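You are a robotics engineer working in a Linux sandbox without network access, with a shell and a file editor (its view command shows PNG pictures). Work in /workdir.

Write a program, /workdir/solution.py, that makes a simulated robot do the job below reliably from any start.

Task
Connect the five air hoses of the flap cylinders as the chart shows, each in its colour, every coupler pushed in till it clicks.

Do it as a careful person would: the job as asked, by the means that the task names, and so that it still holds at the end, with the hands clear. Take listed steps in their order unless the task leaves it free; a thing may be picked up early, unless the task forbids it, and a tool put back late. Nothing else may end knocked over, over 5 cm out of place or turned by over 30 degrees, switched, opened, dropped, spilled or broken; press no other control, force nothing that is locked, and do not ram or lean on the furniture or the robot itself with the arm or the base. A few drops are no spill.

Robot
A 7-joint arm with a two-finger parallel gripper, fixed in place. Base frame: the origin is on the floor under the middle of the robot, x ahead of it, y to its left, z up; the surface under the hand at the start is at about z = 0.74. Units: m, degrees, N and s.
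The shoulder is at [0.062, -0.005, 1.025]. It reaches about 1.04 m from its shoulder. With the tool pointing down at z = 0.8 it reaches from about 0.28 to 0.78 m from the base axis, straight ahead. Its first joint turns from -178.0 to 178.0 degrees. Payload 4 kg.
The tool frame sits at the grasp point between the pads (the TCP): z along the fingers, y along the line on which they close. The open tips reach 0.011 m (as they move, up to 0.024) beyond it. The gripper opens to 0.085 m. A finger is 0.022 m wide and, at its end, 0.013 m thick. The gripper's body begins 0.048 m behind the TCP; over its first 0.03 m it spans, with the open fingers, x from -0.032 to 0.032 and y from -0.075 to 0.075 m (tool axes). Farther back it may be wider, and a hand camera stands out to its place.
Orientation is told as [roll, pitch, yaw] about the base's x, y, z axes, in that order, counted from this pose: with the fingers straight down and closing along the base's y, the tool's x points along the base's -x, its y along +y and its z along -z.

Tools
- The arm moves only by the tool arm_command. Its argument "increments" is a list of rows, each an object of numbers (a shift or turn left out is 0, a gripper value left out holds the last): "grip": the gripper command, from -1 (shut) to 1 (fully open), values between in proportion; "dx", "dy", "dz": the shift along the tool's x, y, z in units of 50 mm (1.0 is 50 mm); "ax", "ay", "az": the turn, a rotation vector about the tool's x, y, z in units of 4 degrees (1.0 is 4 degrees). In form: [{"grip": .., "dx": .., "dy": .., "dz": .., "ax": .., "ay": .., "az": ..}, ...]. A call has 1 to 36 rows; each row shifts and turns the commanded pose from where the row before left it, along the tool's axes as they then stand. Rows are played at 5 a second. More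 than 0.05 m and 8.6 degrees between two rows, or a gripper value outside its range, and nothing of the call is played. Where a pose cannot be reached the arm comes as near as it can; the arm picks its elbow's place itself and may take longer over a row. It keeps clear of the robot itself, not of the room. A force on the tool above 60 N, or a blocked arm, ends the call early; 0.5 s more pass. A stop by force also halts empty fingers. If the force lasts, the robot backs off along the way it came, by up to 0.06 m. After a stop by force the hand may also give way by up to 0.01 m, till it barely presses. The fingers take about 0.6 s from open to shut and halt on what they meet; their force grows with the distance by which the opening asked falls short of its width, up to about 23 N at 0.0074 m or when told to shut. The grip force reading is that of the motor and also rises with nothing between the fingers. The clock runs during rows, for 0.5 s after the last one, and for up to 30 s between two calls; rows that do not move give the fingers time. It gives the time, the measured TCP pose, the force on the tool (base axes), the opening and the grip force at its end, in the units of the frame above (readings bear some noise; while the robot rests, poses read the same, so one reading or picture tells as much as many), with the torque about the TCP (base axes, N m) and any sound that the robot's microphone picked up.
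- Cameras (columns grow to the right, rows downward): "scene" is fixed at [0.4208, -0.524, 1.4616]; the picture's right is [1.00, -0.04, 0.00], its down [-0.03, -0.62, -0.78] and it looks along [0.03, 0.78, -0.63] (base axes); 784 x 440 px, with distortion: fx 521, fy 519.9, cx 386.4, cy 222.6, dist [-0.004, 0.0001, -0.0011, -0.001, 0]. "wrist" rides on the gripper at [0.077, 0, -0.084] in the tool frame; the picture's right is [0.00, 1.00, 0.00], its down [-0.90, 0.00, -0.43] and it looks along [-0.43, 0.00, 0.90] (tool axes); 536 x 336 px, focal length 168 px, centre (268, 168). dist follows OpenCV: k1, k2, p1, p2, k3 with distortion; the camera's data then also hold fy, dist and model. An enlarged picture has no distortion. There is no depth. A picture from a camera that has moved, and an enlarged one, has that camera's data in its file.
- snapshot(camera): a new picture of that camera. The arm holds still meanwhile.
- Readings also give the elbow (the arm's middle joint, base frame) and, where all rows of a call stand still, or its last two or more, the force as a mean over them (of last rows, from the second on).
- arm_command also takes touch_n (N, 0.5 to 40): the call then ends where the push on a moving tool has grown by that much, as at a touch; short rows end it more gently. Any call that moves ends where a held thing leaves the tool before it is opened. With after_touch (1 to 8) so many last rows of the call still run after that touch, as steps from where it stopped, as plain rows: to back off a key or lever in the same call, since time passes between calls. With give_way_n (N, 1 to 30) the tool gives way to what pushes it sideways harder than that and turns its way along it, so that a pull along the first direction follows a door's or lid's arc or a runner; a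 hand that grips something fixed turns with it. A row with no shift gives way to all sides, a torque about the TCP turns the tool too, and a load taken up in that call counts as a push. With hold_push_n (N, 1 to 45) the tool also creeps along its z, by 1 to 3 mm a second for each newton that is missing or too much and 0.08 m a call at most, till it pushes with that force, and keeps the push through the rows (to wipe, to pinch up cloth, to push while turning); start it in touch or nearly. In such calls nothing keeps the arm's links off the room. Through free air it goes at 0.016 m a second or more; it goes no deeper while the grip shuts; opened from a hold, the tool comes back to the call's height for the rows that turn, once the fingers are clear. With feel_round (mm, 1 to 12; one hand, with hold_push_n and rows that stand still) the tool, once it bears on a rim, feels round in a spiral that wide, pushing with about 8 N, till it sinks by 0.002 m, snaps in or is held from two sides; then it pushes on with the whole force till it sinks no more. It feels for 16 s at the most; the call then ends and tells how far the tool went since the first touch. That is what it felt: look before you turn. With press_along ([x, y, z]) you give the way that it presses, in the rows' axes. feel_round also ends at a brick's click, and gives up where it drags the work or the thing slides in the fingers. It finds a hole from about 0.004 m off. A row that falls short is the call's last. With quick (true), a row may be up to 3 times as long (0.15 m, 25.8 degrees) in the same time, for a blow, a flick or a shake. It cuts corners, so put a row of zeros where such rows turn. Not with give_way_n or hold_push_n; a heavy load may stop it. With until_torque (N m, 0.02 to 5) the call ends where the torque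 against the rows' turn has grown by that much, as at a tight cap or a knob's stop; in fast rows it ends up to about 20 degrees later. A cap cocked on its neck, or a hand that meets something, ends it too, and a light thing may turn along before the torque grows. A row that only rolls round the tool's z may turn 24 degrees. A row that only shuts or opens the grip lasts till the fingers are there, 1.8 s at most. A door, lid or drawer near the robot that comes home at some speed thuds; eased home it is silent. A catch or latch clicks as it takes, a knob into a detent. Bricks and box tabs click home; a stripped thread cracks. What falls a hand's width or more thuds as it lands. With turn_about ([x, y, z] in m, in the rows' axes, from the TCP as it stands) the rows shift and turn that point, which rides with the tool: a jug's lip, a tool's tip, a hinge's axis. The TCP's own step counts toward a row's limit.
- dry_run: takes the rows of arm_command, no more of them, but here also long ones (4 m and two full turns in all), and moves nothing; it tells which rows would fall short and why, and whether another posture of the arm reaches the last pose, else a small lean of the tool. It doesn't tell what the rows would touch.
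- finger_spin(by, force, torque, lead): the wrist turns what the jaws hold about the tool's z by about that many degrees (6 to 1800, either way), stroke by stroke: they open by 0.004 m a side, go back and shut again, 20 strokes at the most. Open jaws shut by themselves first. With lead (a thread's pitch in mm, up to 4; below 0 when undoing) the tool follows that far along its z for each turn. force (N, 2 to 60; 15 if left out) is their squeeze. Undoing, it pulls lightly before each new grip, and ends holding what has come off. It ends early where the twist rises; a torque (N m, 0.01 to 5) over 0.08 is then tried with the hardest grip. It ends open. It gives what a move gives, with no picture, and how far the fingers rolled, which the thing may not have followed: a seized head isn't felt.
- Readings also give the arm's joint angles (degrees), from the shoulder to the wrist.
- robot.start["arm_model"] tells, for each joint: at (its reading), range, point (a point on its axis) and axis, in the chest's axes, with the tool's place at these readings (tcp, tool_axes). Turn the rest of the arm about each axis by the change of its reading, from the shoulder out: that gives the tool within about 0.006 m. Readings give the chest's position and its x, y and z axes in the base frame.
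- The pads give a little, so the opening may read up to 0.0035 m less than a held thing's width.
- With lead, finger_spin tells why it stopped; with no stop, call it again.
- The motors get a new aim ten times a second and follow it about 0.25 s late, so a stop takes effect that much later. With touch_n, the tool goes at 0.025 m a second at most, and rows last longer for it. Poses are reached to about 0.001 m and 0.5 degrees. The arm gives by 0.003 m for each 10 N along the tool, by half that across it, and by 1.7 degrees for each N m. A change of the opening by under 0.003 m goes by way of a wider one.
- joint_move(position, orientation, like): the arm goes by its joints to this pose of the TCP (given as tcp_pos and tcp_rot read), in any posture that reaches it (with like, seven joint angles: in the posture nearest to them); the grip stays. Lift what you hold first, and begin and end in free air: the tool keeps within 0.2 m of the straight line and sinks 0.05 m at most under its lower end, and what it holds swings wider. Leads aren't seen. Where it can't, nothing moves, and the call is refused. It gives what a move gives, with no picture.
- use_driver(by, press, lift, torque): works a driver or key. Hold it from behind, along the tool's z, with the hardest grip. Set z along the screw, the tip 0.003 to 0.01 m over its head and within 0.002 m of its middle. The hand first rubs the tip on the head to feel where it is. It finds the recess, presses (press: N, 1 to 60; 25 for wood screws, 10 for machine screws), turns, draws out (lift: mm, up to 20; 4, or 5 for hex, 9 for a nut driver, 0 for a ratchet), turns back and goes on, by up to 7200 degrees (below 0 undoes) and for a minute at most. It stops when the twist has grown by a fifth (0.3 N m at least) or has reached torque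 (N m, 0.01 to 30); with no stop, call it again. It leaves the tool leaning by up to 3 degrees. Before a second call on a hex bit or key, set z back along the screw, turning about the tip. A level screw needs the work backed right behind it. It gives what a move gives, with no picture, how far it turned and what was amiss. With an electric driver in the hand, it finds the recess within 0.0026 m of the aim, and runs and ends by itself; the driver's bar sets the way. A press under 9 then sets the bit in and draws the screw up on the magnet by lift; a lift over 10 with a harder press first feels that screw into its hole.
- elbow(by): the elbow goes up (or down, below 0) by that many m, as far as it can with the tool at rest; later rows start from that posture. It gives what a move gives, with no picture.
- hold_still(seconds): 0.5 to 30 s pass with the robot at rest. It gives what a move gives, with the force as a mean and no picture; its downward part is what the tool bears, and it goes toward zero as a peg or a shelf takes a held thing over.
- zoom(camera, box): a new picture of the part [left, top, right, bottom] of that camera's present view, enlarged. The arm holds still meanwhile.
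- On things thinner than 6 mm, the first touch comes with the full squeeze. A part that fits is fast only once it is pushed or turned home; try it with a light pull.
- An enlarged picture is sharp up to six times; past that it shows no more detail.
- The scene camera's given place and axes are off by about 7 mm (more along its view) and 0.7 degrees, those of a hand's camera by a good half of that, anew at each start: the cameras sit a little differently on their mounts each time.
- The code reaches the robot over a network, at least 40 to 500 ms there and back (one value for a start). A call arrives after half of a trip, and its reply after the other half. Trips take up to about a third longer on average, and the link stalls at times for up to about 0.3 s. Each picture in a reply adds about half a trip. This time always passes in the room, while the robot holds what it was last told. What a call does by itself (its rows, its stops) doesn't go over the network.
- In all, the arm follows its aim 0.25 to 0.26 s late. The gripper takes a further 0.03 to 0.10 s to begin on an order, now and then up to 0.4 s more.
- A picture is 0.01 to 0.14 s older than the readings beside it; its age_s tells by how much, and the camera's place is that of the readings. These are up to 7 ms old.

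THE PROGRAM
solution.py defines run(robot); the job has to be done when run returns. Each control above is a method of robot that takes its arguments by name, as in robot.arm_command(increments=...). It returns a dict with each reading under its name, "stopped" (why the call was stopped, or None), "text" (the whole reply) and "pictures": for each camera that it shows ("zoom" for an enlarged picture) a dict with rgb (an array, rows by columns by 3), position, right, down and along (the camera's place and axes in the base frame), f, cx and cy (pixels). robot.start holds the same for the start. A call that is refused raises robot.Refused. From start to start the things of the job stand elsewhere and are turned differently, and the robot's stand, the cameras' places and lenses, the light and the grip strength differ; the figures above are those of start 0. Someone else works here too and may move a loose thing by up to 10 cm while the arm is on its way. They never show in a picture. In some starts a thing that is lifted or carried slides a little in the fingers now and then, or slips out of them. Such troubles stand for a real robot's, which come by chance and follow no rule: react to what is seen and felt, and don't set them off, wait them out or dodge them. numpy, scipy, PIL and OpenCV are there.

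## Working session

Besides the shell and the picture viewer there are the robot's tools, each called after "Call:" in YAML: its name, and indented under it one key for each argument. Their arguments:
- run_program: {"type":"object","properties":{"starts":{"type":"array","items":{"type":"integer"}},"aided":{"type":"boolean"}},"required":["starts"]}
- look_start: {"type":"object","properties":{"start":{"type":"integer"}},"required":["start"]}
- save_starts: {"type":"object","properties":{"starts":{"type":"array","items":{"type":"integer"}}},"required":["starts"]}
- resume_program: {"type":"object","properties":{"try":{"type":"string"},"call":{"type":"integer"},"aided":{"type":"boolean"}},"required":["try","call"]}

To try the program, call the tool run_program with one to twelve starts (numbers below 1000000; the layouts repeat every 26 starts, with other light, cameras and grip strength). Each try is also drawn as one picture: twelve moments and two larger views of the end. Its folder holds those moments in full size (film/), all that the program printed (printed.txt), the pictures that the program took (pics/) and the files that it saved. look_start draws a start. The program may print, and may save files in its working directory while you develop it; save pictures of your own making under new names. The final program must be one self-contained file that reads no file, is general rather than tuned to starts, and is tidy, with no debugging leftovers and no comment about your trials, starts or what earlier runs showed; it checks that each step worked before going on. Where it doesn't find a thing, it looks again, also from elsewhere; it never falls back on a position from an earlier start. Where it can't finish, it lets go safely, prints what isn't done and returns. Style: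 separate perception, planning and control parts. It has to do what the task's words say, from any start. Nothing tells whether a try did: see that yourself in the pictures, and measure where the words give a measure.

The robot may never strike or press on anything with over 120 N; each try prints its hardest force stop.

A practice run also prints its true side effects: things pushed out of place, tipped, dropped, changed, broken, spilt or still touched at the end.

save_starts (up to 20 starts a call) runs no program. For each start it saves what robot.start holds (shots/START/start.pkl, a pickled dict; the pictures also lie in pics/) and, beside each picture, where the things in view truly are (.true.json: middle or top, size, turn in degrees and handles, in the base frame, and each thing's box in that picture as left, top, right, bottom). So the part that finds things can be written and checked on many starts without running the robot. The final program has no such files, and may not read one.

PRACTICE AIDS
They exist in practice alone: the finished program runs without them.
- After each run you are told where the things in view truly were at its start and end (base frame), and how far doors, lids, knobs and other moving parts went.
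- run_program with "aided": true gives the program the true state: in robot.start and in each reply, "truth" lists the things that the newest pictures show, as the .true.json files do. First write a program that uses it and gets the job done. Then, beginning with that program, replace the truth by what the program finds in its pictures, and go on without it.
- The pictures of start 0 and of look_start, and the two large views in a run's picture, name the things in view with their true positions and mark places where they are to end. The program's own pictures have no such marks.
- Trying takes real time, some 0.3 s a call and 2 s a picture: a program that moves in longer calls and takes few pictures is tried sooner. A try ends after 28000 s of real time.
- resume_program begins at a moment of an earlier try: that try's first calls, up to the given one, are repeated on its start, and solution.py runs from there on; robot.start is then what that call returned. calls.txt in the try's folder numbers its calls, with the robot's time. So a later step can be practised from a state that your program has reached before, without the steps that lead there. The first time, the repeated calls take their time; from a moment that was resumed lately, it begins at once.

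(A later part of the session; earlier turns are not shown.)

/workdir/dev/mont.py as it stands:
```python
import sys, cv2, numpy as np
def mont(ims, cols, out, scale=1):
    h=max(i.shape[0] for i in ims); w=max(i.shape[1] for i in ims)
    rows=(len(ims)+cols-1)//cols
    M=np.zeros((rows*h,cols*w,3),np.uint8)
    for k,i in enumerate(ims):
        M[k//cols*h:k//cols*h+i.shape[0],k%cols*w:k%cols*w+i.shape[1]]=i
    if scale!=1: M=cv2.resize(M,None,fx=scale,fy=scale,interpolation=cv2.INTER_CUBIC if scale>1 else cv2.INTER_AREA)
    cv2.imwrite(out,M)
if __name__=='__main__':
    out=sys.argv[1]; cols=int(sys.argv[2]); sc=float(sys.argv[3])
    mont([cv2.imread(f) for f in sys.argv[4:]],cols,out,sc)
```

View /workdir/dev/a.png

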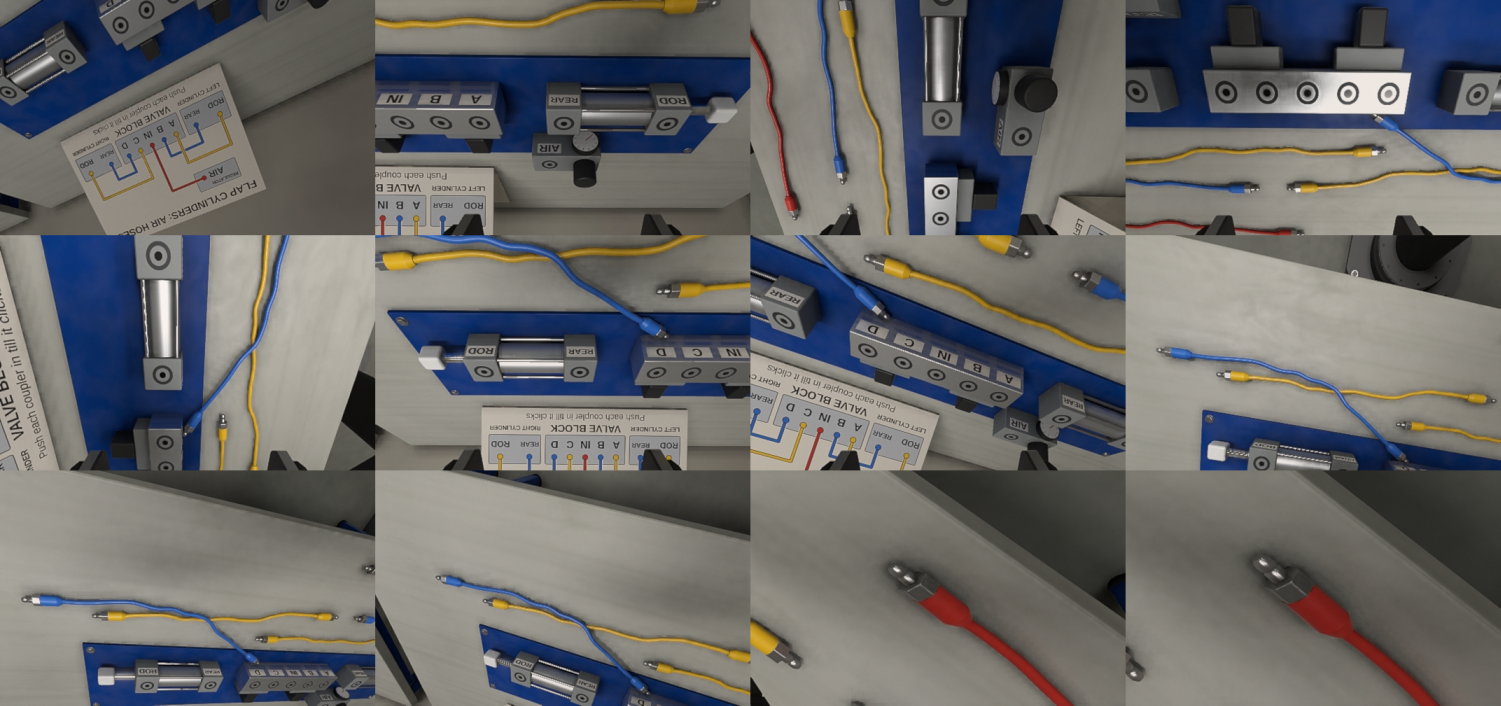

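```bash
cd /workdir && ls -la . dev dev/src runs && cat dev/src/10_base.py
```

```text
.:
total 52
drwxr-xr-x  7 agent agent  4096 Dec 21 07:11 .
drwxr-xr-x 22 root  root   4096 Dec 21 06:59 ..
drwxr-xr-x  3 agent agent  4096 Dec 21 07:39 dev
drwxr-xr-x  2 agent agent  4096 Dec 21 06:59 pics
drwxr-xr-x  8 agent agent  4096 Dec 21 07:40 runs
drwxr-xr-x 28 agent agent  4096 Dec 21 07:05 shots
-rw-r--r--  1 agent agent 24186 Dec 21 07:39 solution.py
drwxr-xr-x  3 agent agent  4096 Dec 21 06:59 start0

dev:
total 6640
drwxr-xr-x 3 agent agent    4096 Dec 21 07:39 .
drwxr-xr-x 7 agent agent    4096 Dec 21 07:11 ..
-rw-r--r-- 1 agent agent 1291774 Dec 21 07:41 a.png
-rw-r--r-- 1 agent agent 1997136 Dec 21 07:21 b.png
-rw-r--r-- 1 agent agent    5016 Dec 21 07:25 base.py
-rw-r--r-- 1 agent agent 3443729 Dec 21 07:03 c.png
-rw-r--r-- 1 agent agent     807 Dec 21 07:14 cal0.pkl
-rw-r--r-- 1 agent agent    3258 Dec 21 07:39 collect.py
-rw-r--r-- 1 agent agent     602 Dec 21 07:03 mont.py
-rw-r--r-- 1 agent agent     398 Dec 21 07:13 pk.py
drwxr-xr-x 2 agent agent    4096 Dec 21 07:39 src
-rw-r--r-- 1 agent agent    1046 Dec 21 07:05 t1.py
-rw-r--r-- 1 agent agent    1927 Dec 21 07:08 t2.py
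-rw-r--r-- 1 agent agent    3651 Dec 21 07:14 t3.py
-rw-r--r-- 1 agent agent    1697 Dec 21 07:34 t4.py
-rw-r--r-- 1 agent agent     728 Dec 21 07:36 t5.py
-rw-r--r-- 1 agent agent     649 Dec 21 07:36 util.py

dev/src:
total 36
drwxr-xr-x 2 agent agent 4096 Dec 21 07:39 .
drwxr-xr-x 3 agent agent 4096 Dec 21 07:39 ..
-rw-r--r-- 1 agent agent 6830 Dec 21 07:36 10_base.py
-rw-r--r-- 1 agent agent 8300 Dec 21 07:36 20_view.py
-rw-r--r-- 1 agent agent 2303 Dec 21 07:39 50_path.py
-rw-r--r-- 1 agent agent 3495 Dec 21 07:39 60_arm.py

runs:
total 32
drwxr-xr-x 8 agent agent 4096 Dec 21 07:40 .
drwxr-xr-x 7 agent agent 4096 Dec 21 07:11 ..
drwxr-xr-x 4 agent agent 4096 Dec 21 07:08 004_start0
drwxr-xr-x 4 agent agent 4096 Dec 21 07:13 005_start0
drwxr-xr-x 4 agent agent 4096 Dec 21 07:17 006_start0
drwxr-xr-x 4 agent agent 4096 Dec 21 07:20 007_start0
drwxr-xr-x 4 agent agent 4096 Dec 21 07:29 008_start0
drwxr-xr-x 4 agent agent 4096 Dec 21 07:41 009_start4
"""Connects the five air hoses of the flap cylinders as the chart shows.

The file has four parts: the shapes of the things, perception, planning and control.
Lengths are in metres, angles in degrees and forces in newtons.
"""
from dataclasses import dataclass, field
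from itertools import product

import cv2
import numpy as np
from scipy import ndimage
from scipy.optimize import least_squares
from scipy.spatial import cKDTree
from scipy.spatial.transform import Rotation

# ======================================================================================
# Shapes of the things
# ======================================================================================

# The rig's own frame has its origin in the mouth of the port IN; u runs to the right along
# the row of ports, v away from the robot and z up.
PORTS = {
    "left ROD": (-0.305, 0.0), "left REAR": (-0.185, 0.0),
    "A": (-0.088, 0.0), "B": (-0.044, 0.0), "IN": (0.0, 0.0), "C": (0.044, 0.0), "D": (0.088, 0.0),
    "right REAR": (0.185, 0.0), "right ROD": (0.305, 0.0),
    "AIR": (-0.165, 0.095),
}
RING_INNER, RING_OUTER = 0.0084, 0.012
BENCH_Z, PLATE_Z = -0.0495, -0.0435
NOMINAL_BENCH_HEIGHT = 0.74
PLATE = (-0.405, 0.405, -0.055, 0.125)
CHART_FOOT, CHART_LEAN = 0.15, 0.36

# Solid parts as (u from, u to, v from, v to, top).
RIG_BOXES = np.array([
    (*PLATE, PLATE_Z),
    (-0.110, 0.110, -0.021, 0.021, 0.0),       # valve block
    (-0.102, 0.102, 0.021, 0.076, 0.0),        # its solenoids
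    (-0.325, -0.165, -0.020, 0.020, 0.0),      # cylinders
    (0.165, 0.325, -0.020, 0.020, 0.0),
    (-0.390, -0.325, -0.013, 0.013, -0.008),   # their rods
    (0.325, 0.390, -0.013, 0.013, -0.008),
    (-0.245, -0.144, 0.072, 0.118, 0.0),       # regulator
    (-0.236, -0.198, 0.077, 0.113, 0.030),     # its knob
    (-0.234, -0.196, 0.058, 0.072, 0.008),     # its gauge
])

# A coupler along its axis, counted from its middle toward its tip.
TIP, NUT_FACE, SLEEVE_FRONT, SLEEVE_BACK, CONE_BACK = 0.0235, 0.0105, 0.0015, -0.0175, -0.0235
SLEEVE_RADIUS, CONE_RADIUS, HOSE_RADIUS = 0.007, 0.0043, 0.0032
SEATED_HEIGHT = 0.0118
HOSE_LENGTH = 0.338
COLOURS = ("red", "blue", "yellow")

# The hand in the tool frame.
TOOL_DOWN = np.diag([-1.0, 1.0, -1.0])
CAMERA_PLACE = np.array([0.0768, 0.0, -0.0841])
CAMERA_AXES = np.array([[0.0, 1.0, 0.0], [-0.9025, 0.0, -0.4307], [-0.4307, 0.0, 0.9025]]).T
FULL_OPENING = 0.0854
PAD_HALF_WIDTH, PAD_END, PAD_LENGTH = 0.011, 0.0242, 0.0375
WRIST_BEHIND_TCP = 0.3095

UP = np.array([0.0, 0.0, 1.0])


# ======================================================================================
# Geometry
# ======================================================================================

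def unit(v):
    v = np.asarray(v, float)
    return v / np.maximum(np.linalg.norm(v, axis=-1, keepdims=True), 1e-12)


def turn(rotation_vector):
    """The matrix of a rotation vector in degrees."""
    return Rotation.from_rotvec(rotation_vector, degrees=True).as_matrix()


def level(azimuth):
    return np.array([np.cos(np.radians(azimuth)), np.sin(np.radians(azimuth)), 0.0])


def azimuth_of(v):
    return float(np.degrees(np.arctan2(v[1], v[0])))


def angle_between(a, b):
    return float(np.degrees(np.arccos(np.clip(unit(a) @ unit(b), -1.0, 1.0))))


def wrapped(angle):
    return (angle + 180.0) % 360.0 - 180.0


def turn_onto(a, b):
    """The least rotation that takes direction a to direction b."""
    return turn(unit(np.cross(a, b)) * angle_between(a, b))


def across(axis):
    """Two unit vectors at right angles to an axis (or to each of an array of axes)."""
    axis = np.asarray(axis, float)
    helper = np.where(np.abs(axis[..., 2:]) < 0.9, UP, np.array([1.0, 0.0, 0.0]))
    first = unit(np.cross(axis, helper))
    return first, np.cross(axis, first)


def spread_directions(count):
    """Unit vectors spread evenly over the sphere."""
    k = np.arange(count) + 0.5
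    z, phi = 1 - 2 * k / count, np.pi * (1 + 5 ** 0.5) * k
    return np.column_stack([np.sqrt(1 - z * z) * np.cos(phi), np.sqrt(1 - z * z) * np.sin(phi), z])


@dataclass
class Pose:
    """A pose of the tool: the place of the TCP and the tool's axes as columns."""
    place: np.ndarray
    axes: np.ndarray

    @classmethod
    def read(cls, reply):
        rotation = Rotation.from_euler("xyz", reply["tcp_rot"], degrees=True).as_matrix()
        return cls(np.array(reply["tcp_pos"], float), rotation @ TOOL_DOWN)

    @classmethod
    def compose(cls, place, yaw, swing):
        """The tool turned by yaw about the vertical, then swung by a level rotation vector."""
        return cls(np.asarray(place, float), turn(swing) @ turn(yaw * UP) @ TOOL_DOWN)

    def yaw_and_swing(self):
        fingers = self.axes[:, 2]
        swing = unit(np.cross(-UP, fingers)) * angle_between(-UP, fingers)
        return azimuth_of(-(turn(-swing) @ self.axes[:, 0])), swing

    def shifted(self, shift):
        return Pose(self.place + shift, self.axes)

    def to_base(self, points):
        return self.place + np.asarray(points) @ self.axes.T

    def to_tool(self, points):
        return (np.asarray(points) - self.place) @ self.axes

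    def wrist(self):
        return self.place - WRIST_BEHIND_TCP * self.axes[:, 2]


@dataclass
class Rig:
    """Where the plate with the ports stands, and each port's measured offset from the drawing."""
    origin: np.ndarray
    yaw: float
    offsets: dict = field(default_factory=dict)

    def __post_init__(self):
        self.axes = turn(self.yaw * UP)
        self.right, self.back = self.axes[:, 0], self.axes[:, 1]

    def to_base(self, points):
        return self.origin + np.asarray(points, float) @ self.axes.T

    def to_rig(self, points):
        return (np.asarray(points) - self.origin) @ self.axes

    def port(self, name):
        return self.to_base([*PORTS[name], 0.0]) + self.offsets.get(name, 0.0)

    def clearance(self, points):
        """The distance of points from the bench and the rig; below zero inside them."""
        local = self.to_rig(points)
        u, v, z = (local[..., k, None] for k in range(3))
        out_u = np.maximum(RIG_BOXES[:, 0] - u, u - RIG_BOXES[:, 1])
        out_v = np.maximum(RIG_BOXES[:, 2] - v, v - RIG_BOXES[:, 3])
        out_z = z - RIG_BOXES[:, 4]
        outside = np.sqrt(sum(np.maximum(out, 0.0) ** 2 for out in (out_u, out_v, out_z)))
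        inside = np.minimum(np.maximum(np.maximum(out_u, out_v), out_z), 0.0)
        return np.minimum((outside + inside).min(axis=-1), local[..., 2] - BENCH_Z)

    def chart_clearance(self, points):
        """The distance of points from the strip behind the plate in which the chart stands."""
        local = self.to_rig(points)
        height = local[..., 2] - BENCH_Z
        return np.maximum(CHART_FOOT + CHART_LEAN * height - local[..., 1], height - 0.27)
```

```bash
cd /workdir && cat dev/src/20_view.py
```

```text
# ======================================================================================
# Perception: pictures
# ======================================================================================

class View:
    """A picture with its camera; mount is that camera's error (shift, then rotation vector)."""

    def __init__(self, picture, mount=None, opening=None):
        self.picture, self.opening = picture, opening
        self.rgb = np.asarray(picture["rgb"], np.float32)
        self.height, self.width = self.rgb.shape[:2]
        self.focal = np.array([picture["f"], picture.get("fy", picture["f"])], float)
        self.centre = np.array([picture["cx"], picture["cy"]], float) - 0.5
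        self.distortion = picture.get("dist")
        left, _, right = np.linalg.svd(np.column_stack([picture[k] for k in ("right", "down", "along")]))
        self.given = np.array(picture["position"], float), left @ right
        self.remount(np.zeros(6) if mount is None else mount)

    def remount(self, mount):
        place, axes = self.given
        self.place, self.axes = place + axes @ mount[:3], axes @ turn(mount[3:])

    def tool(self):
        """The tool's pose when a picture of the wrist camera was taken."""
        place, axes = self.given
        tool_axes = axes @ CAMERA_AXES.T
        return Pose(place - tool_axes @ CAMERA_PLACE, tool_axes)

    def depth(self, points):
        return (points - self.place) @ self.axes[:, 2]

    def project(self, points):
        local = (np.asarray(points) - self.place) @ self.axes
        flat = local[..., :2] / np.maximum(local[..., 2:], 1e-3)
        if self.distortion is not None:
            k1, k2, p1, p2, k3 = self.distortion
            x, y = np.clip(flat[..., 0], -1.5, 1.5), np.clip(flat[..., 1], -1.5, 1.5)
            r2 = x * x + y * y
            gain = 1 + r2 * (k1 + r2 * (k2 + r2 * k3))
            flat = np.stack([x * gain + 2 * p1 * x * y + p2 * (r2 + 2 * x * x),
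                             y * gain + p1 * (r2 + 2 * y * y) + 2 * p2 * x * y], axis=-1)
        return flat * self.focal + self.centre

    def rays(self, pixels):
        flat = (np.asarray(pixels, float) - self.centre) / self.focal
        return unit(np.concatenate([flat, np.ones_like(flat[..., :1])], axis=-1) @ self.axes.T)

    def shows(self, pixels, margin=0.0):
        x, y = pixels[..., 0], pixels[..., 1]
        return (x >= margin) & (x <= self.width - 1 - margin) & (y >= margin) & (y <= self.height - 1 - margin)


def sample(image, pixels):
    """The image's values at fractional pixels; outside it, those of its border."""
    shape = pixels.shape[:-1]
    flat = np.clip(pixels.reshape(-1, 2), -1e4, 1e4).astype(np.float32)
    padded = np.resize(flat, (len(flat) // 1024 + 1, 1024, 2))
    values = cv2.remap(image, padded, None, cv2.INTER_LINEAR, borderMode=cv2.BORDER_REPLICATE)
    return values.reshape(-1, *image.shape[2:])[:len(flat)].reshape(*shape, *image.shape[2:])


def plane_grid(origin, first, second, steps_first, steps_second):
    """Points of a plane, as rows along second by columns along first."""
    return origin + steps_first[None, :, None] * first + steps_second[:, None, None] * second


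# ======================================================================================
# Perception: the rig
# ======================================================================================

def find_plate(views, bench_height):
    """The rig's rough pose from its dark blue plate, or None."""
    cell = 0.005
    steps = np.arange(-1.1, 1.1, cell)
    grid = plane_grid((bench_height + PLATE_Z - BENCH_Z) * UP, level(0), level(90), steps, steps)
    votes = np.zeros(grid.shape[:2], np.float32)
    for view in views:
        red, green, blue = np.moveaxis(balanced(view.rgb, white_of(view.rgb)), -1, 0)
        plate = ((blue > 2.2 * red + 0.04) & (blue > 1.6 * green)).astype(np.float32)
        pixels = view.project(grid)
        votes = np.maximum(votes, sample(plate, pixels) * view.shows(pixels))
    half = np.arange(-0.46, 0.461, cell)
    x, y = np.meshgrid(half, half)
    middle = (PLATE[2] + PLATE[3]) / 2

    def match(yaw):
        u, v = x * level(yaw)[0] + y * level(yaw)[1], y * level(yaw)[0] - x * level(yaw)[1]
        beyond = np.maximum(np.abs(u) - PLATE[1], np.abs(v) - (PLATE[3] - middle))
        kernel = np.where(beyond < 0, 1.0, np.where(beyond < 0.03, -0.7, 0.0)) * (beyond > -0.03)
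        score = cv2.filter2D(votes, -1, kernel.astype(np.float32)) / kernel.clip(0).sum()
        row, column = np.unravel_index(score.argmax(), score.shape)
        return score.max(), yaw, grid[row, column]

    rough = max(map(match, np.arange(0, 180, 4.0)), key=lambda m: m[0])
    score, yaw, centre = max(map(match, rough[1] + np.arange(-3, 3.1, 0.5)), key=lambda m: m[0])
    if score < 0.25:
        return None
    if level(yaw + 90) @ centre < 0:
        yaw += 180
    return Rig(centre - middle * level(yaw + 90) - PLATE_Z * UP, wrapped(yaw))


def find_ring(view, guess, reach):
    """The pixel of the port's dark ring that lies within reach of the guess, or None."""
    cell, rim = 0.0004, 0.015
    if not view.shows(view.project(guess + rim * np.array([level(a) for a in range(0, 360, 45)]))).all():
        return None
    steps = np.arange(-int(rim / cell), int(rim / cell) + 1) * cell
    radius = np.hypot(*np.meshgrid(steps, steps))
    ring = np.clip((RING_OUTER - radius) / cell + 0.5, 0, 1) * np.clip((radius - RING_INNER) / cell + 0.5, 0, 1)
    used = (radius < rim) & (radius > 0.006)
    wide = np.arange(-int((rim + reach) / cell), int((rim + reach) / cell) + 1) * cell
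    patch = sample(view.rgb.mean(axis=2), view.project(plane_grid(guess, level(0), level(90), wide, wide)))
    score = cv2.matchTemplate(patch, (1 - ring).astype(np.float32), cv2.TM_CCOEFF_NORMED,
                              mask=used.astype(np.float32))
    score = np.where(np.abs(score) <= 1.0, score, 0.0)
    row, column = np.unravel_index(score.argmax(), score.shape)
    if score.max() < 0.7 or not (0 < row < len(score) - 1 and 0 < column < len(score) - 1):
        return None

    def peak(before, at, after):
        return 0.5 * (before - after) / (before - 2 * at + after)

    found = np.array([column + peak(*score[row, column - 1:column + 2]),
                      row + peak(*score[row - 1:row + 2, column])]) - (len(score) - 1) / 2
    return view.project(guess + np.append(found * cell, 0.0))


def measure_rig(views, rig):
    """Fits the ports and the wrist camera's mount to pictures of the ports from several sides.

    Gives the rig, the mount and the number of sightings that agree with the fit.
    """
    names, mount, agreeing = list(PORTS), np.zeros(6), 0
    for reach, slack in ((0.018, 1e-5), (0.008, 1e-4), (0.003, 4e-4)):
        sightings = [(view, name, pixel) for view in views for name in names
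                     if (pixel := find_ring(view, rig.port(name), reach)) is not None]
        if len(sightings) < 8:
            return rig, mount, 0

        def unpack(x):
            return Rig(x[6:9], x[9], dict(zip(names, slack * x[10:].reshape(-1, 3))))

        def misfit(x):
            for view in views:
                view.remount(x[:6])
            trial = unpack(x)
            errors = [(view.project(trial.port(name)) - pixel) / 0.25 for view, name, pixel in sightings]
            return np.concatenate([*errors, x[:3] / 0.006, x[3:6] / 0.6, x[10:]])

        start = np.concatenate([mount, rig.origin, [rig.yaw], np.zeros(3 * len(names))])
        scale = np.concatenate([[1e-3] * 3, [0.1] * 3, [1e-3] * 3, [0.1], np.ones(3 * len(names))])
        fit = least_squares(misfit, start, x_scale=scale, loss="soft_l1")
        errors = np.linalg.norm(misfit(fit.x)[:2 * len(sightings)].reshape(-1, 2), axis=1)
        rig, mount, agreeing = unpack(fit.x), fit.x[:6], int((errors < 3.0).sum())
    return rig, mount, agreeing


def white_of(rgb):
    """The colour of the grey surfaces in a picture."""
    pixels = rgb.reshape(-1, 3)
    bright = pixels.mean(axis=1)
    grey = (np.ptp(pixels, axis=1) < 0.35 * bright) & (bright > 0.6 * np.percentile(bright, 90)) & (bright < 240)
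    return np.median(pixels[grey] if grey.sum() > 100 else pixels, axis=0)


def balanced(rgb, white):
    return rgb / np.asarray(white, np.float32)
```

```bash
cd /workdir && cat dev/src/50_path.py dev/src/60_arm.py dev/collect.py dev/util.py
```

```text
# ======================================================================================
# Planning: paths
# ======================================================================================

ARM_AXIS = np.array([0.06, 0.0, 0.0])


def winding_of(pose):
    """The tool's yaw against the arm's plane, 0 to 360; the last joint's range ends at both ends."""
    return (pose.yaw_and_swing()[0] - azimuth_of(pose.wrist() - ARM_AXIS)) % 360.0


def path(start, goal, step=0.04, turn_step=8.0, laps=0):
    """Poses, one a row, that ease from start to goal with so many extra turns about the vertical."""
    (yaw, swing), (goal_yaw, goal_swing) = start.yaw_and_swing(), goal.yaw_and_swing()
    yaw_change = wrapped(goal_yaw - yaw) + 360.0 * laps
    fine = np.linspace(0.0, 1.0, 41)

    def at(share):
        return Pose.compose(start.place + share * (goal.place - start.place),
                            yaw + share * yaw_change, swing + share * (goal_swing - swing))

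    axes = Rotation.from_matrix([at(share).axes for share in fine])
    fastest_turn = np.degrees((axes[:-1].inv() * axes[1:]).magnitude().max()) * (len(fine) - 1)
    rows = max(np.linalg.norm(goal.place - start.place) / step, fastest_turn / turn_step)
    count = int(np.ceil(rows)) + 2 if rows > 2 else max(int(np.ceil(rows)), 1)
    speeds = np.minimum(np.minimum(np.arange(1, count + 1), np.arange(count, 0, -1)), 2 if rows > 2 else 1)
    return [at(share) for share in np.cumsum(speeds) / speeds.sum()]


def laps_to(start, start_winding, goal, goal_winding):
    """The extra turns about the vertical that take the hand from one winding to the other."""
    arm_turn = wrapped(azimuth_of(goal.wrist() - ARM_AXIS) - azimuth_of(start.wrist() - ARM_AXIS))
    shortest = wrapped(goal.yaw_and_swing()[0] - start.yaw_and_swing()[0])
    return int(round((goal_winding - start_winding + arm_turn - shortest) / 360.0))


def looking_pose(target, yaw, swing, distance, above_axis=12.0):
    """The tool's pose at which the camera sees the target from that far, clear of the fingers."""
    axes = Pose.compose(np.zeros(3), yaw, swing).axes
    sight = axes @ CAMERA_AXES @ np.array([0.0, -np.sin(np.radians(above_axis)), np.cos(np.radians(above_axis))])
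    return Pose(target - distance * sight - axes @ CAMERA_PLACE, axes)


# ======================================================================================
# Control: the arm
# ======================================================================================

def rows_along(start, poses):
    """The rows of arm_command that lead from a pose through the given ones."""
    rows = []
    for pose in poses:
        shift = start.to_tool(pose.place) / 0.05
        spin = Rotation.from_matrix(start.axes.T @ pose.axes).as_rotvec(degrees=True) / 4.0
        rows.append(dict(zip(("dx", "dy", "dz", "ax", "ay", "az"), map(float, [*shift, *spin]))))
        start = pose
    return rows


class Arm:
    """Moves the robot and keeps track of its commanded and its measured pose."""

    def __init__(self, robot):
        self.robot = robot
        self.mount = np.zeros(6)
        self.reply = robot.start
        self.pose = self.aim = Pose.read(robot.start)
        self.sounds = []

    @property
    def opening(self):
        return self.reply["opening"]

    @property
    def winding(self):
        """How far the hand is turned against the arm, from one end of the last joint's range."""
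        measured = self.reply["joint angles"][6] + 180.0
        return measured + wrapped(winding_of(self.aim) - measured)

    def take(self, reply):
        self.reply, self.pose = reply, Pose.read(reply)
        self.sounds += [line for line in reply["text"].splitlines() if line.startswith("heard")]

    def play(self, poses, rest=1, **options):
        """Goes through the poses, one a row. Tells whether it got to the last."""
        poses = list(poses) + [poses[-1]] * rest
        for first in range(0, len(poses), 36):
            part = poses[first:first + 36]
            self.take(self.robot.arm_command(increments=rows_along(self.aim, part), **options))
            if self.reply["stopped"] or "out of reach" in self.reply["text"]:
                self.aim = self.pose
                return False
            self.aim = part[-1]
        return True

    def can_follow(self, poses):
        """Whether the arm can go through the poses from where it is."""
        picked = [poses[k] for k in np.unique(np.linspace(0, len(poses) - 1, 30).round().astype(int))]
        return self.robot.dry_run(increments=rows_along(self.aim, picked))

    def set_opening(self, width):
        grip = float(np.clip(2 * width / FULL_OPENING - 1, -1.0, 1.0))
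        self.take(self.robot.arm_command(increments=[{"grip": grip}]))

    def camera(self):
        """The wrist camera as it stands, without a picture."""
        shape = self.robot.start["pictures"]["wrist"]
        right, down, along = (self.pose.axes @ CAMERA_AXES).T
        return View({**shape, "position": self.pose.to_base(CAMERA_PLACE),
                     "right": right, "down": down, "along": along}, self.mount)

    def look(self, point=None, zoom=1.0):
        """A picture of the wrist camera, enlarged around a point if one is given."""
        if point is None:
            picture = self.robot.snapshot(camera="wrist")["pictures"]["wrist"]
        else:
            camera = self.camera()
            size = np.array([camera.width, camera.height])
            half = np.ceil(size / zoom / 2)
            middle = np.clip(camera.project(point).round(), half, size - half)
            box = [int(k) for k in (*(middle - half), *(middle + half))]
            picture = self.robot.zoom(camera="wrist", box=box)["pictures"]["zoom"]
        return View(picture, self.mount, self.opening)


def brief(r):
    return '|'.join(l.replace('tcp_','').replace(', ',',') for l in r['text'].split('\n') if not l.startswith(('chest','elbow','joints allow','grasp_f','mean','ft_','opening')))
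def run(robot):
    import pickle,time
    arm=Arm(robot); log=[]
    def go(goal,w=None):
        if w is None: w=winding_of(goal)
        p=path(arm.aim,goal,laps=laps_to(arm.aim,arm.winding,goal,w))
        ok=arm.play(p); print(ok,len(p),'w',round(w),'err',((arm.pose.place-goal.place)*1000).round(1),brief(arm.reply))
    def look(tag,pt=None,z=1):
        v=arm.look(pt,z); log.append((tag,v.picture,arm.opening)); return v
    rig=find_plate([View(robot.start['pictures']['scene'])],0.74)
    ahead=rig.yaw+90; out=lambda a: -a*rig.right*-1
    go(looking_pose(rig.to_base([0.05,0.2,0.07]),ahead+(25 if arm.winding<180 else -25),45*rig.right,0.5,20))
    look('chart',rig.to_base([0.05,0.2,0.07]),2)
    specs=[(-0.19,0.03,0,35),(-0.19,0.03,-90,0),(0,0,180,0),(0.2,0,90,0),(0.2,0,0,35),(0,0,20,35)]
    if arm.winding<180: specs=specs[::-1]
    views=[]
    for u,v,y,t in specs:
        T=rig.to_base([u,v,0]); go(looking_pose(T,ahead+y,t*rig.right,0.27)); views.append(look('cal',T,2))
    rig,arm.mount,n=measure_rig(views,rig); print(rig.origin,rig.yaw,arm.mount,n,{k:(v*1000).round(1).tolist() for k,v in rig.offsets.items()})
    sides=[1,-1] if arm.winding<180 else [-1,1]
    cps=[np.array(x['centre']) for x in robot.start['truth'] if x['name']=='hose coupler']
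    ends=np.array([c for x in robot.start['truth'] if x['name']=='air hose' for c in x['corners']])
    for s in sides:
        T=rig.to_base([0.25*s,-0.13,BENCH_Z])
        for sw,yy in [(-8*rig.right,0),(22*rig.right+15*rig.back,0),(22*rig.right-15*rig.back,0)]:
            go(looking_pose(T,ahead+10*s,sw,0.36,20)); look('survey%d'%s,T,2)
        near=sorted([c for c in cps if rig.to_rig(c)[0]*s>-0.05 and abs(rig.to_rig(c)[0])<0.2 and rig.to_rig(c)[1]<-0.1],key=lambda c:rig.to_rig(c)[1])
        for c in near[:2]:
            e=ends[np.argmin(np.linalg.norm(ends-c,axis=1))]; d=unit((c-e)*[1,1,0]); yaw=azimuth_of(-d); sw=np.cross(-UP,d)*40
            G=Pose.compose(c,yaw,sw); G=Pose(c-0.012*d+0.019*UP,G.axes)
            R=turn(30*d*np.sign(np.cross(d,UP)@-rig.back))@G.axes
            A=Pose(c+R@G.axes.T@(G.place-c+0.08*UP),R)
            go(A.shifted(0.03*UP)); go(A); look('closeA',c,4)
            print(arm.can_follow(path(arm.aim,G))['text'])
            arm.set_opening(0.034); go(G.shifted(0.035*UP)); look('closeB',c,5)
            if c is near[0] and s==sides[0]:
                H=G.shifted(0.035*UP)
                for k in range(6):
                    H=H.shifted(np.array([0.001,0.0005,-0.002]) if k%2 else np.zeros(3))
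                    err=H.place-arm.pose.place; arm.play([Pose(arm.aim.place+err,H.axes@arm.pose.axes.T@arm.aim.axes)]); print('  fine',((arm.pose.place-H.place)*1000).round(1),Rotation.from_matrix(arm.pose.axes@H.axes.T).as_rotvec(degrees=True).round(2))
                print(arm.can_follow(path(arm.aim,G.shifted(np.array([0.6,0,0]))))['text'])
            go(G.shifted(0.12*UP)); arm.set_opening(0.09)
    pickle.dump(dict(log=log,rig=(rig.origin,rig.yaw,rig.offsets),mount=arm.mount,truth=robot.start['truth']),open('log.pkl','wb'))
import glob,json,pickle,sys,os,cv2,numpy as np
sys.path.insert(0,'/workdir/dev')
from mont import mont
def source(upto=99):
    return ''.join(open(f).read() for f in sorted(glob.glob('/workdir/dev/src/*.py')) if int(os.path.basename(f)[:2])<=upto)
def load(upto=99):
    import types
    m=types.ModuleType('sol'); sys.modules['sol']=m
    open('/tmp/sol_all.py','w').write(source(upto)); exec(compile(source(upto),'/tmp/sol_all.py','exec'),m.__dict__); return m
def picture(png):
    d=json.load(open(png[:-4]+'.json')); d={k:(np.array(v) if isinstance(v,list) else v) for k,v in d.items()}
    d['rgb']=cv2.imread(png)[...,::-1].copy(); return d
```

```bash
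cd /workdir && cat dev/base.py dev/mont.py dev/t5.py; ls runs/009_start4/pics runs/009_start4; cat runs/009_start4/printed.txt | head -60; cat runs/009_start4/pics/005*.json
```

```text
import numpy as np, cv2, pickle
from scipy.spatial.transform import Rotation as Rot
R0=np.diag([-1.,1,-1])
def unit(v): v=np.asarray(v,float); return v/np.linalg.norm(v)
def rot_of(r): return Rot.from_euler('xyz',r,degrees=True).as_matrix()@R0
def rpy_of(R): return Rot.from_matrix(R@R0).as_euler('xyz',degrees=True)
def ray(p,u,v):
    return unit(p['along']+p['right']*(u-p['cx'])/p['f']+p['down']*(v-p['cy'])/p.get('fy',p['f']))
def hit(p,u,v,z):
    d=ray(p,u,v); return p['position']+d*(z-p['position'][2])/d[2]
def proj(p,X):
    d=np.asarray(X)-p['position']; z=d@p['along']
    return np.array([p['cx']+p['f']*(d@p['right'])/z,p['cy']+p.get('fy',p['f'])*(d@p['down'])/z])
def brief(r):
    return '|'.join(l.replace('tcp_','').replace(', ',',') for l in r['text'].split('\n') if not l.startswith(('chest','elbow','joints allow','joint angles','grasp_f','mean')))+(' STOP '+str(r['stopped']) if r['stopped'] else '')
class Arm:
    def __init__(s,robot):
        s.robot=robot; s.last=robot.start; s.p=np.array(s.last['tcp_pos']); s.R=rot_of(s.last['tcp_rot']); s.n=0
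    def rows(s,p,R,step=0.045,ang=8,grip=None):
        p=np.asarray(p,float)
        rv=Rot.from_matrix(s.R.T@R).as_rotvec()
        n=int(max(1,np.ceil(np.linalg.norm(p-s.p)/step),np.ceil(np.degrees(np.linalg.norm(rv))/ang)))
        out=[]; Rc=s.R.copy(); dR=Rot.from_rotvec(rv/n).as_matrix(); a=np.degrees(rv/n)/4
        for i in range(n):
            d=Rc.T@(p-s.p)/n/0.05
            r=dict(dx=d[0],dy=d[1],dz=d[2],ax=a[0],ay=a[1],az=a[2]); r={k:float(v) for k,v in r.items()}
            if grip is not None: r['grip']=grip
            out.append(r); Rc=Rc@dR
        return out
    def move(s,p,R=None,step=0.045,ang=8,grip=None,**kw):
        R=s.R if R is None else R
        rows=s.rows(p,R,step,ang,grip)
        for i in range(0,len(rows),36):
            s.last=s.robot.arm_command(increments=rows[i:i+36],**kw)
            if s.last['stopped']: break
        if s.last['stopped']: s.sync()
        else: s.p=np.array(p,float); s.R=R
        print('move',np.round(p,4),np.round(rpy_of(R),1),'->',brief(s.last)); return s.last
    def sync(s):
        s.p=np.array(s.last['tcp_pos']); s.R=rot_of(s.last['tcp_rot'])
    def grip(s,g):
        s.last=s.robot.arm_command(increments=[dict(grip=g)]); print('grip',g,brief(s.last)); return s.last
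    def zoom(s,cam,X,half,name):
        pic=s.view(cam); c=proj(pic,X); H,W=pic['rgb'].shape[:2]
        hw=half; hh=half*H/W
        c=np.clip(c,[hw,hh],[W-hw,H-hh])
        r=s.robot.zoom(camera=cam,box=[int(c[0]-hw),int(c[1]-hh),int(c[0]+hw),int(c[1]+hh)])
        z=r['pictures']['zoom']; pickle.dump({k:v for k,v in r.items()},open(name+'.pkl','wb')); return z
    def view(s,cam):
        if cam=='scene': return s.robot.start['pictures']['scene']
        if cam in s.last.get('pictures',{}): return s.last['pictures'][cam]
        s.last=s.robot.snapshot(camera=cam); return s.last['pictures'][cam]
def tool_frame(z,xhint):
    z=unit(z); x=unit(np.asarray(xhint,float)-z*(z@xhint)); return np.column_stack([x,np.cross(z,x),z])
def rodr(k,a):
    K=np.array([[0,-k[2],k[1]],[k[2],0,-k[0]],[-k[1],k[0],0]]); return np.eye(3)+np.sin(a)*K+(1-np.cos(a))*K@K
class Kin:
    def __init__(s,st):
        m=st['arm_model']; c=np.array(st['chest position'])
        s.at=np.array(m['at']); s.rng=np.array(m['range']); s.pt=np.array(m['point'])+c; s.ax=np.array([unit(a) for a in m['axis']])
        s.tcp=np.array(m['tcp'])+c; s.R=np.array(m['tool_axes']).T
    def fk(s,q):
        R=np.eye(3); t=np.zeros(3); P=[];A=[]
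        for i in range(7):
            P.append(R@s.pt[i]+t); A.append(R@s.ax[i])
            Ri=rodr(s.ax[i],np.radians(q[i]-s.at[i])); t=t+R@(s.pt[i]-Ri@s.pt[i]); R=R@Ri
        return R@s.tcp+t,R@s.R,np.array(P),np.array(A)
    def ik(s,p,R,q,margin=5,it=100):
        q=np.array(q,float)
        for _ in range(it):
            pc,Rc,P,A=s.fk(q); e=np.r_[p-pc,0.3*Rot.from_matrix(R@Rc.T).as_rotvec()]
            if np.linalg.norm(e)<2e-4: return q
            J=np.vstack([np.cross(A,pc-P).T,0.3*A.T])
            dq=J.T@np.linalg.solve(J@J.T+1e-4*np.eye(6),e); dq*=min(1,0.3/np.abs(dq).max())
            q=np.clip(q+np.degrees(dq),s.rng[:,0]+margin,s.rng[:,1]-margin)
        return None
UP=np.array([0,0,1.])
def cpl(tr):
    out=[]
    for x in tr:
        if x['name']=='hose coupler':
            out.append((np.array(x['centre']),x['yaw'],x['tilt']))
    return out
def show(robot,a,name,X,half=200):
    r=robot.snapshot(camera='scene'); T0=cpl(robot.start['truth']); print(name,[(c.tolist(),y,t) for c,y,t in cpl(r.get('truth',[])) if min(np.linalg.norm(c-o[0]) for o in T0)>0.0015]); a.zoom('scene',X,half,name)
def jmove(a,kin,p,R,seeds):
    best=None
    for q0 in seeds:
        q=kin.ik(p,R,q0)
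        if q is not None: best=q;break
    print('jmove',best)
    a.last=a.robot.joint_move(position=[float(v) for v in p],orientation=[float(v) for v in rpy_of(R)],like=[float(v) for v in best]); a.sync(); print(a.last['text'].replace('\n',' | '))
import sys, cv2, numpy as np
def mont(ims, cols, out, scale=1):
    h=max(i.shape[0] for i in ims); w=max(i.shape[1] for i in ims)
    rows=(len(ims)+cols-1)//cols
    M=np.zeros((rows*h,cols*w,3),np.uint8)
    for k,i in enumerate(ims):
        M[k//cols*h:k//cols*h+i.shape[0],k%cols*w:k%cols*w+i.shape[1]]=i
    if scale!=1: M=cv2.resize(M,None,fx=scale,fy=scale,interpolation=cv2.INTER_CUBIC if scale>1 else cv2.INTER_AREA)
    cv2.imwrite(out,M)
if __name__=='__main__':
    out=sys.argv[1]; cols=int(sys.argv[2]); sc=float(sys.argv[3])
    mont([cv2.imread(f) for f in sys.argv[4:]],cols,out,sc)
from util import *
import time
S=load()
for s in range(26):
    d=pickle.load(open(f'/workdir/shots/{s}/start.pkl','rb')); out=[]
    for cams in (['scene'],['wrist'],['scene','wrist']):
        t0=time.time(); r=S.find_plate([S.View(d['pictures'][c]) for c in cams],0.74)
        out.append(None if r is None else (r.origin[:2].round(3).tolist(),float(r.yaw)))
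    print(s,out,round(time.time()-t0,1))
ds=[pickle.load(open(f,'rb')) for f in sorted(glob.glob('/workdir/runs/005_start0/c?.pkl'))]
t0=time.time(); rig,m,n=S.measure_rig([S.View(d['pictures']['zoom']) for d in ds],S.Rig(np.array([0.54,0.40,0.7895]),-44.0))
print(rig.origin,rig.yaw,m,n,time.time()-t0,{k:(v*1000).round(2).tolist() for k,v in rig.offsets.items()})
runs/009_start4:
calls.txt
film
film.png
pics
printed.txt
solution.py

runs/009_start4/pics:
000_scene.json
000_scene.png
000_wrist.json
000_wrist.png
002_zoom.json
002_zoom.png
005_zoom.json
005_zoom.png
007_zoom.json
007_zoom.png
010_zoom.json
010_zoom.png
012_zoom.json
012_zoom.png
015_zoom.json
015_zoom.png
017_zoom.json
017_zoom.png
020_zoom.json
020_zoom.png
022_zoom.json
022_zoom.png
025_zoom.json
025_zoom.png
029_zoom.json
029_zoom.png
033_zoom.json
033_zoom.png
True 11 w 354 err [-0.2  0.1  1. ] clock: 4.3|pos: [0.4377,0.2688,1.1714]|rot: [22.8,-40.0,12.0]|force: [-0.2,0.2,0.0]|joint angles: [58.6,-10.1,26.1,108.2,-9.2,37.2,174.5]
True 11 w 330 err [ 1.1  0.2 -0.5] clock: 7.7|pos: [0.2682,0.4548,0.943]|rot: [0.1,-35.0,45.5]|force: [-0.5,0.2,0.3]|joint angles: [79.0,17.2,4.5,119.9,52.8,19.0,103.4]
True 15 w 254 err [-0.3 -0.5  0.1] clock: 11.8|pos: [0.3405,0.5095,0.968]|rot: [0.2,0.0,-44.7]|force: [-0.3,-0.7,0.1]|joint angles: [62.5,40.5,3.0,61.9,-1.9,77.5,75.5]
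True 14 w 182 err [ 0.1 -0.4 -0. ] clock: 15.7|pos: [0.436,0.3549,0.9679]|rot: [0.0,-0.1,-134.6]|force: [0.3,0.9,0.0]|joint angles: [58.6,32.9,26.2,78.6,-14.6,72.0,13.9]
True 14 w 111 err [-0.   0.   0.1] clock: 19.6|pos: [0.5783,0.2345,0.968]|rot: [0.1,-0.2,135.7]|force: [-0.1,0.0,-0.9]|joint angles: [45.6,43.6,45.6,65.9,-29.9,81.9,-48.7]
True 15 w 40 err [-0.1  0.2 -0. ] clock: 23.8|pos: [0.5242,0.1601,0.9435]|rot: [-0.1,-35.0,45.4]|force: [-0.5,-0.8,0.3]|joint angles: [47.4,23.7,55.4,120.8,-74.8,45.7,-76.7]
True 8 w 23 err [-0.3  0.6 -0.8] clock: 26.5|pos: [0.3775,0.3035,0.9423]|rot: [-13.6,-32.8,69.5]|force: [-0.5,-0.3,-0.1]|joint angles: [83.2,10.5,47.2,133.8,-73.2,11.9,-84.3]
[0.44546818 0.36503623 0.7895    ] -44.5 [0. 0. 0. 0. 0. 0.] 0 {}
True 9 w 37 err [-0.2 -0.4 -0.6] clock: 30.0|pos: [0.5828,0.1584,1.0052]|rot: [1.3,8.0,55.5]|force: [-0.2,0.5,-0.2]|joint angles: [41.4,47.0,55.8,57.3,-31.0,96.7,-121.4]
True 7 w 72 err [-0.1 -0.4 -1. ] clock: 32.5|pos: [0.534,0.0065,1.0014]|rot: [11.4,-24.0,53.2]|force: [0.9,0.5,0.4]|joint angles: [15.2,30.7,49.4,89.8,-47.5,84.5,-80.9]
True 6 w 37 err [ 0.1 -0.4  0.2] clock: 35.4|pos: [0.433,0.107,0.9989]|rot: [-19.1,-18.7,58.7]|force: [0.0,0.1,0.3]|joint angles: [63.8,-4.2,43.5,125.7,12.6,31.7,-153.4]
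False 12 w 22 err [146.1 -83.3  99.4] clock: 40.4|pos: [0.3778,0.1395,0.9621]|rot: [-30.6,-8.5,76.2]|force: [0.6,0.3,0.2]|joint angles: [-44.5,-6.1,-77.6,135.1,30.6,22.3,-166.5]|out of reach,approached as far as the arm can: row 4 (row 4: the arm would meet the robot's body; short by 0.012 m and 3.0 degrees)
False 9 w 22 err [146.3 -83.2 129.5] clock: 41.3|pos: [0.378,0.1396,0.9622]|rot: [-30.5,-8.6,76.2]|force: [-0.2,0.2,0.5]|joint angles: [-44.4,-5.9,-77.4,135.0,30.5,22.4,-166.4]|out of reach,approached as far as the arm can: row 1 (row 1: the arm would meet the robot's body; short by 0.014 m and 3.0 degrees)
would fall short: row 1, 2, 3, 4, 5, 6, 7, 8, 9, 10, 11, 12 (row 1: the arm would meet the robot's body; short by 0.01 m and 3.0 degrees; another posture of the arm reaches the last pose)
False 12 w 53 err [ 104.9 -112.7  153.8] clock: 44.2|pos: [0.3727,0.144,0.9548]|rot: [-31.2,-6.0,78.2]|force: [0.7,-0.3,0.0]|joint angles: [-57.0,-5.3,-93.4,135.5,37.9,23.6,-173.3]|out of reach,approached as far as the arm can: row 2 (row 2: the arm would meet the robot's body; short by 0.021 m and 7.0 degrees)
Traceback (most recent call last):
  File "solution.py", line 524, in run
    err=H.place-arm.pose.place; arm.play([Pose(arm.aim.place+err,H.axes@arm.pose.axes.T@arm.aim.axes)]); print('  fine',((arm.pose.place-H.place)*1000).round(1),Rotation.from_matrix(arm.pose.axes@H.axes.T).as_rotvec(degrees=True).round(2))
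                                ~~~~~~~~^^^^^^^^^^^^^^^^^^^^^^^^^^^^^^^^^^^^^^^^^^^^^^^^^^^^^^^^^^^^^^^
  File "solution.py", line 446, in play
    self.take(self.robot.arm_command(increments=rows_along(self.aim, part), **options))
              ~~~~~~~~~~~~~~~~~~~~~~^^^^^^^^^^^^^^^^^^^^^^^^^^^^^^^^^^^^^^^^^^^^^^^^^^
Refused: row 1 steps farther than a row can; nothing moved
{"position": [0.1902, 0.3755, 0.9677], "right": [-0.7126, 0.7016, 0.0004], "down": [0.3461, 0.351, 0.8701], "along": [0.6102, 0.6202, -0.493], "f": 336.4, "cx": 268.0, "cy": 240.0, "age_s": 0.025}
```

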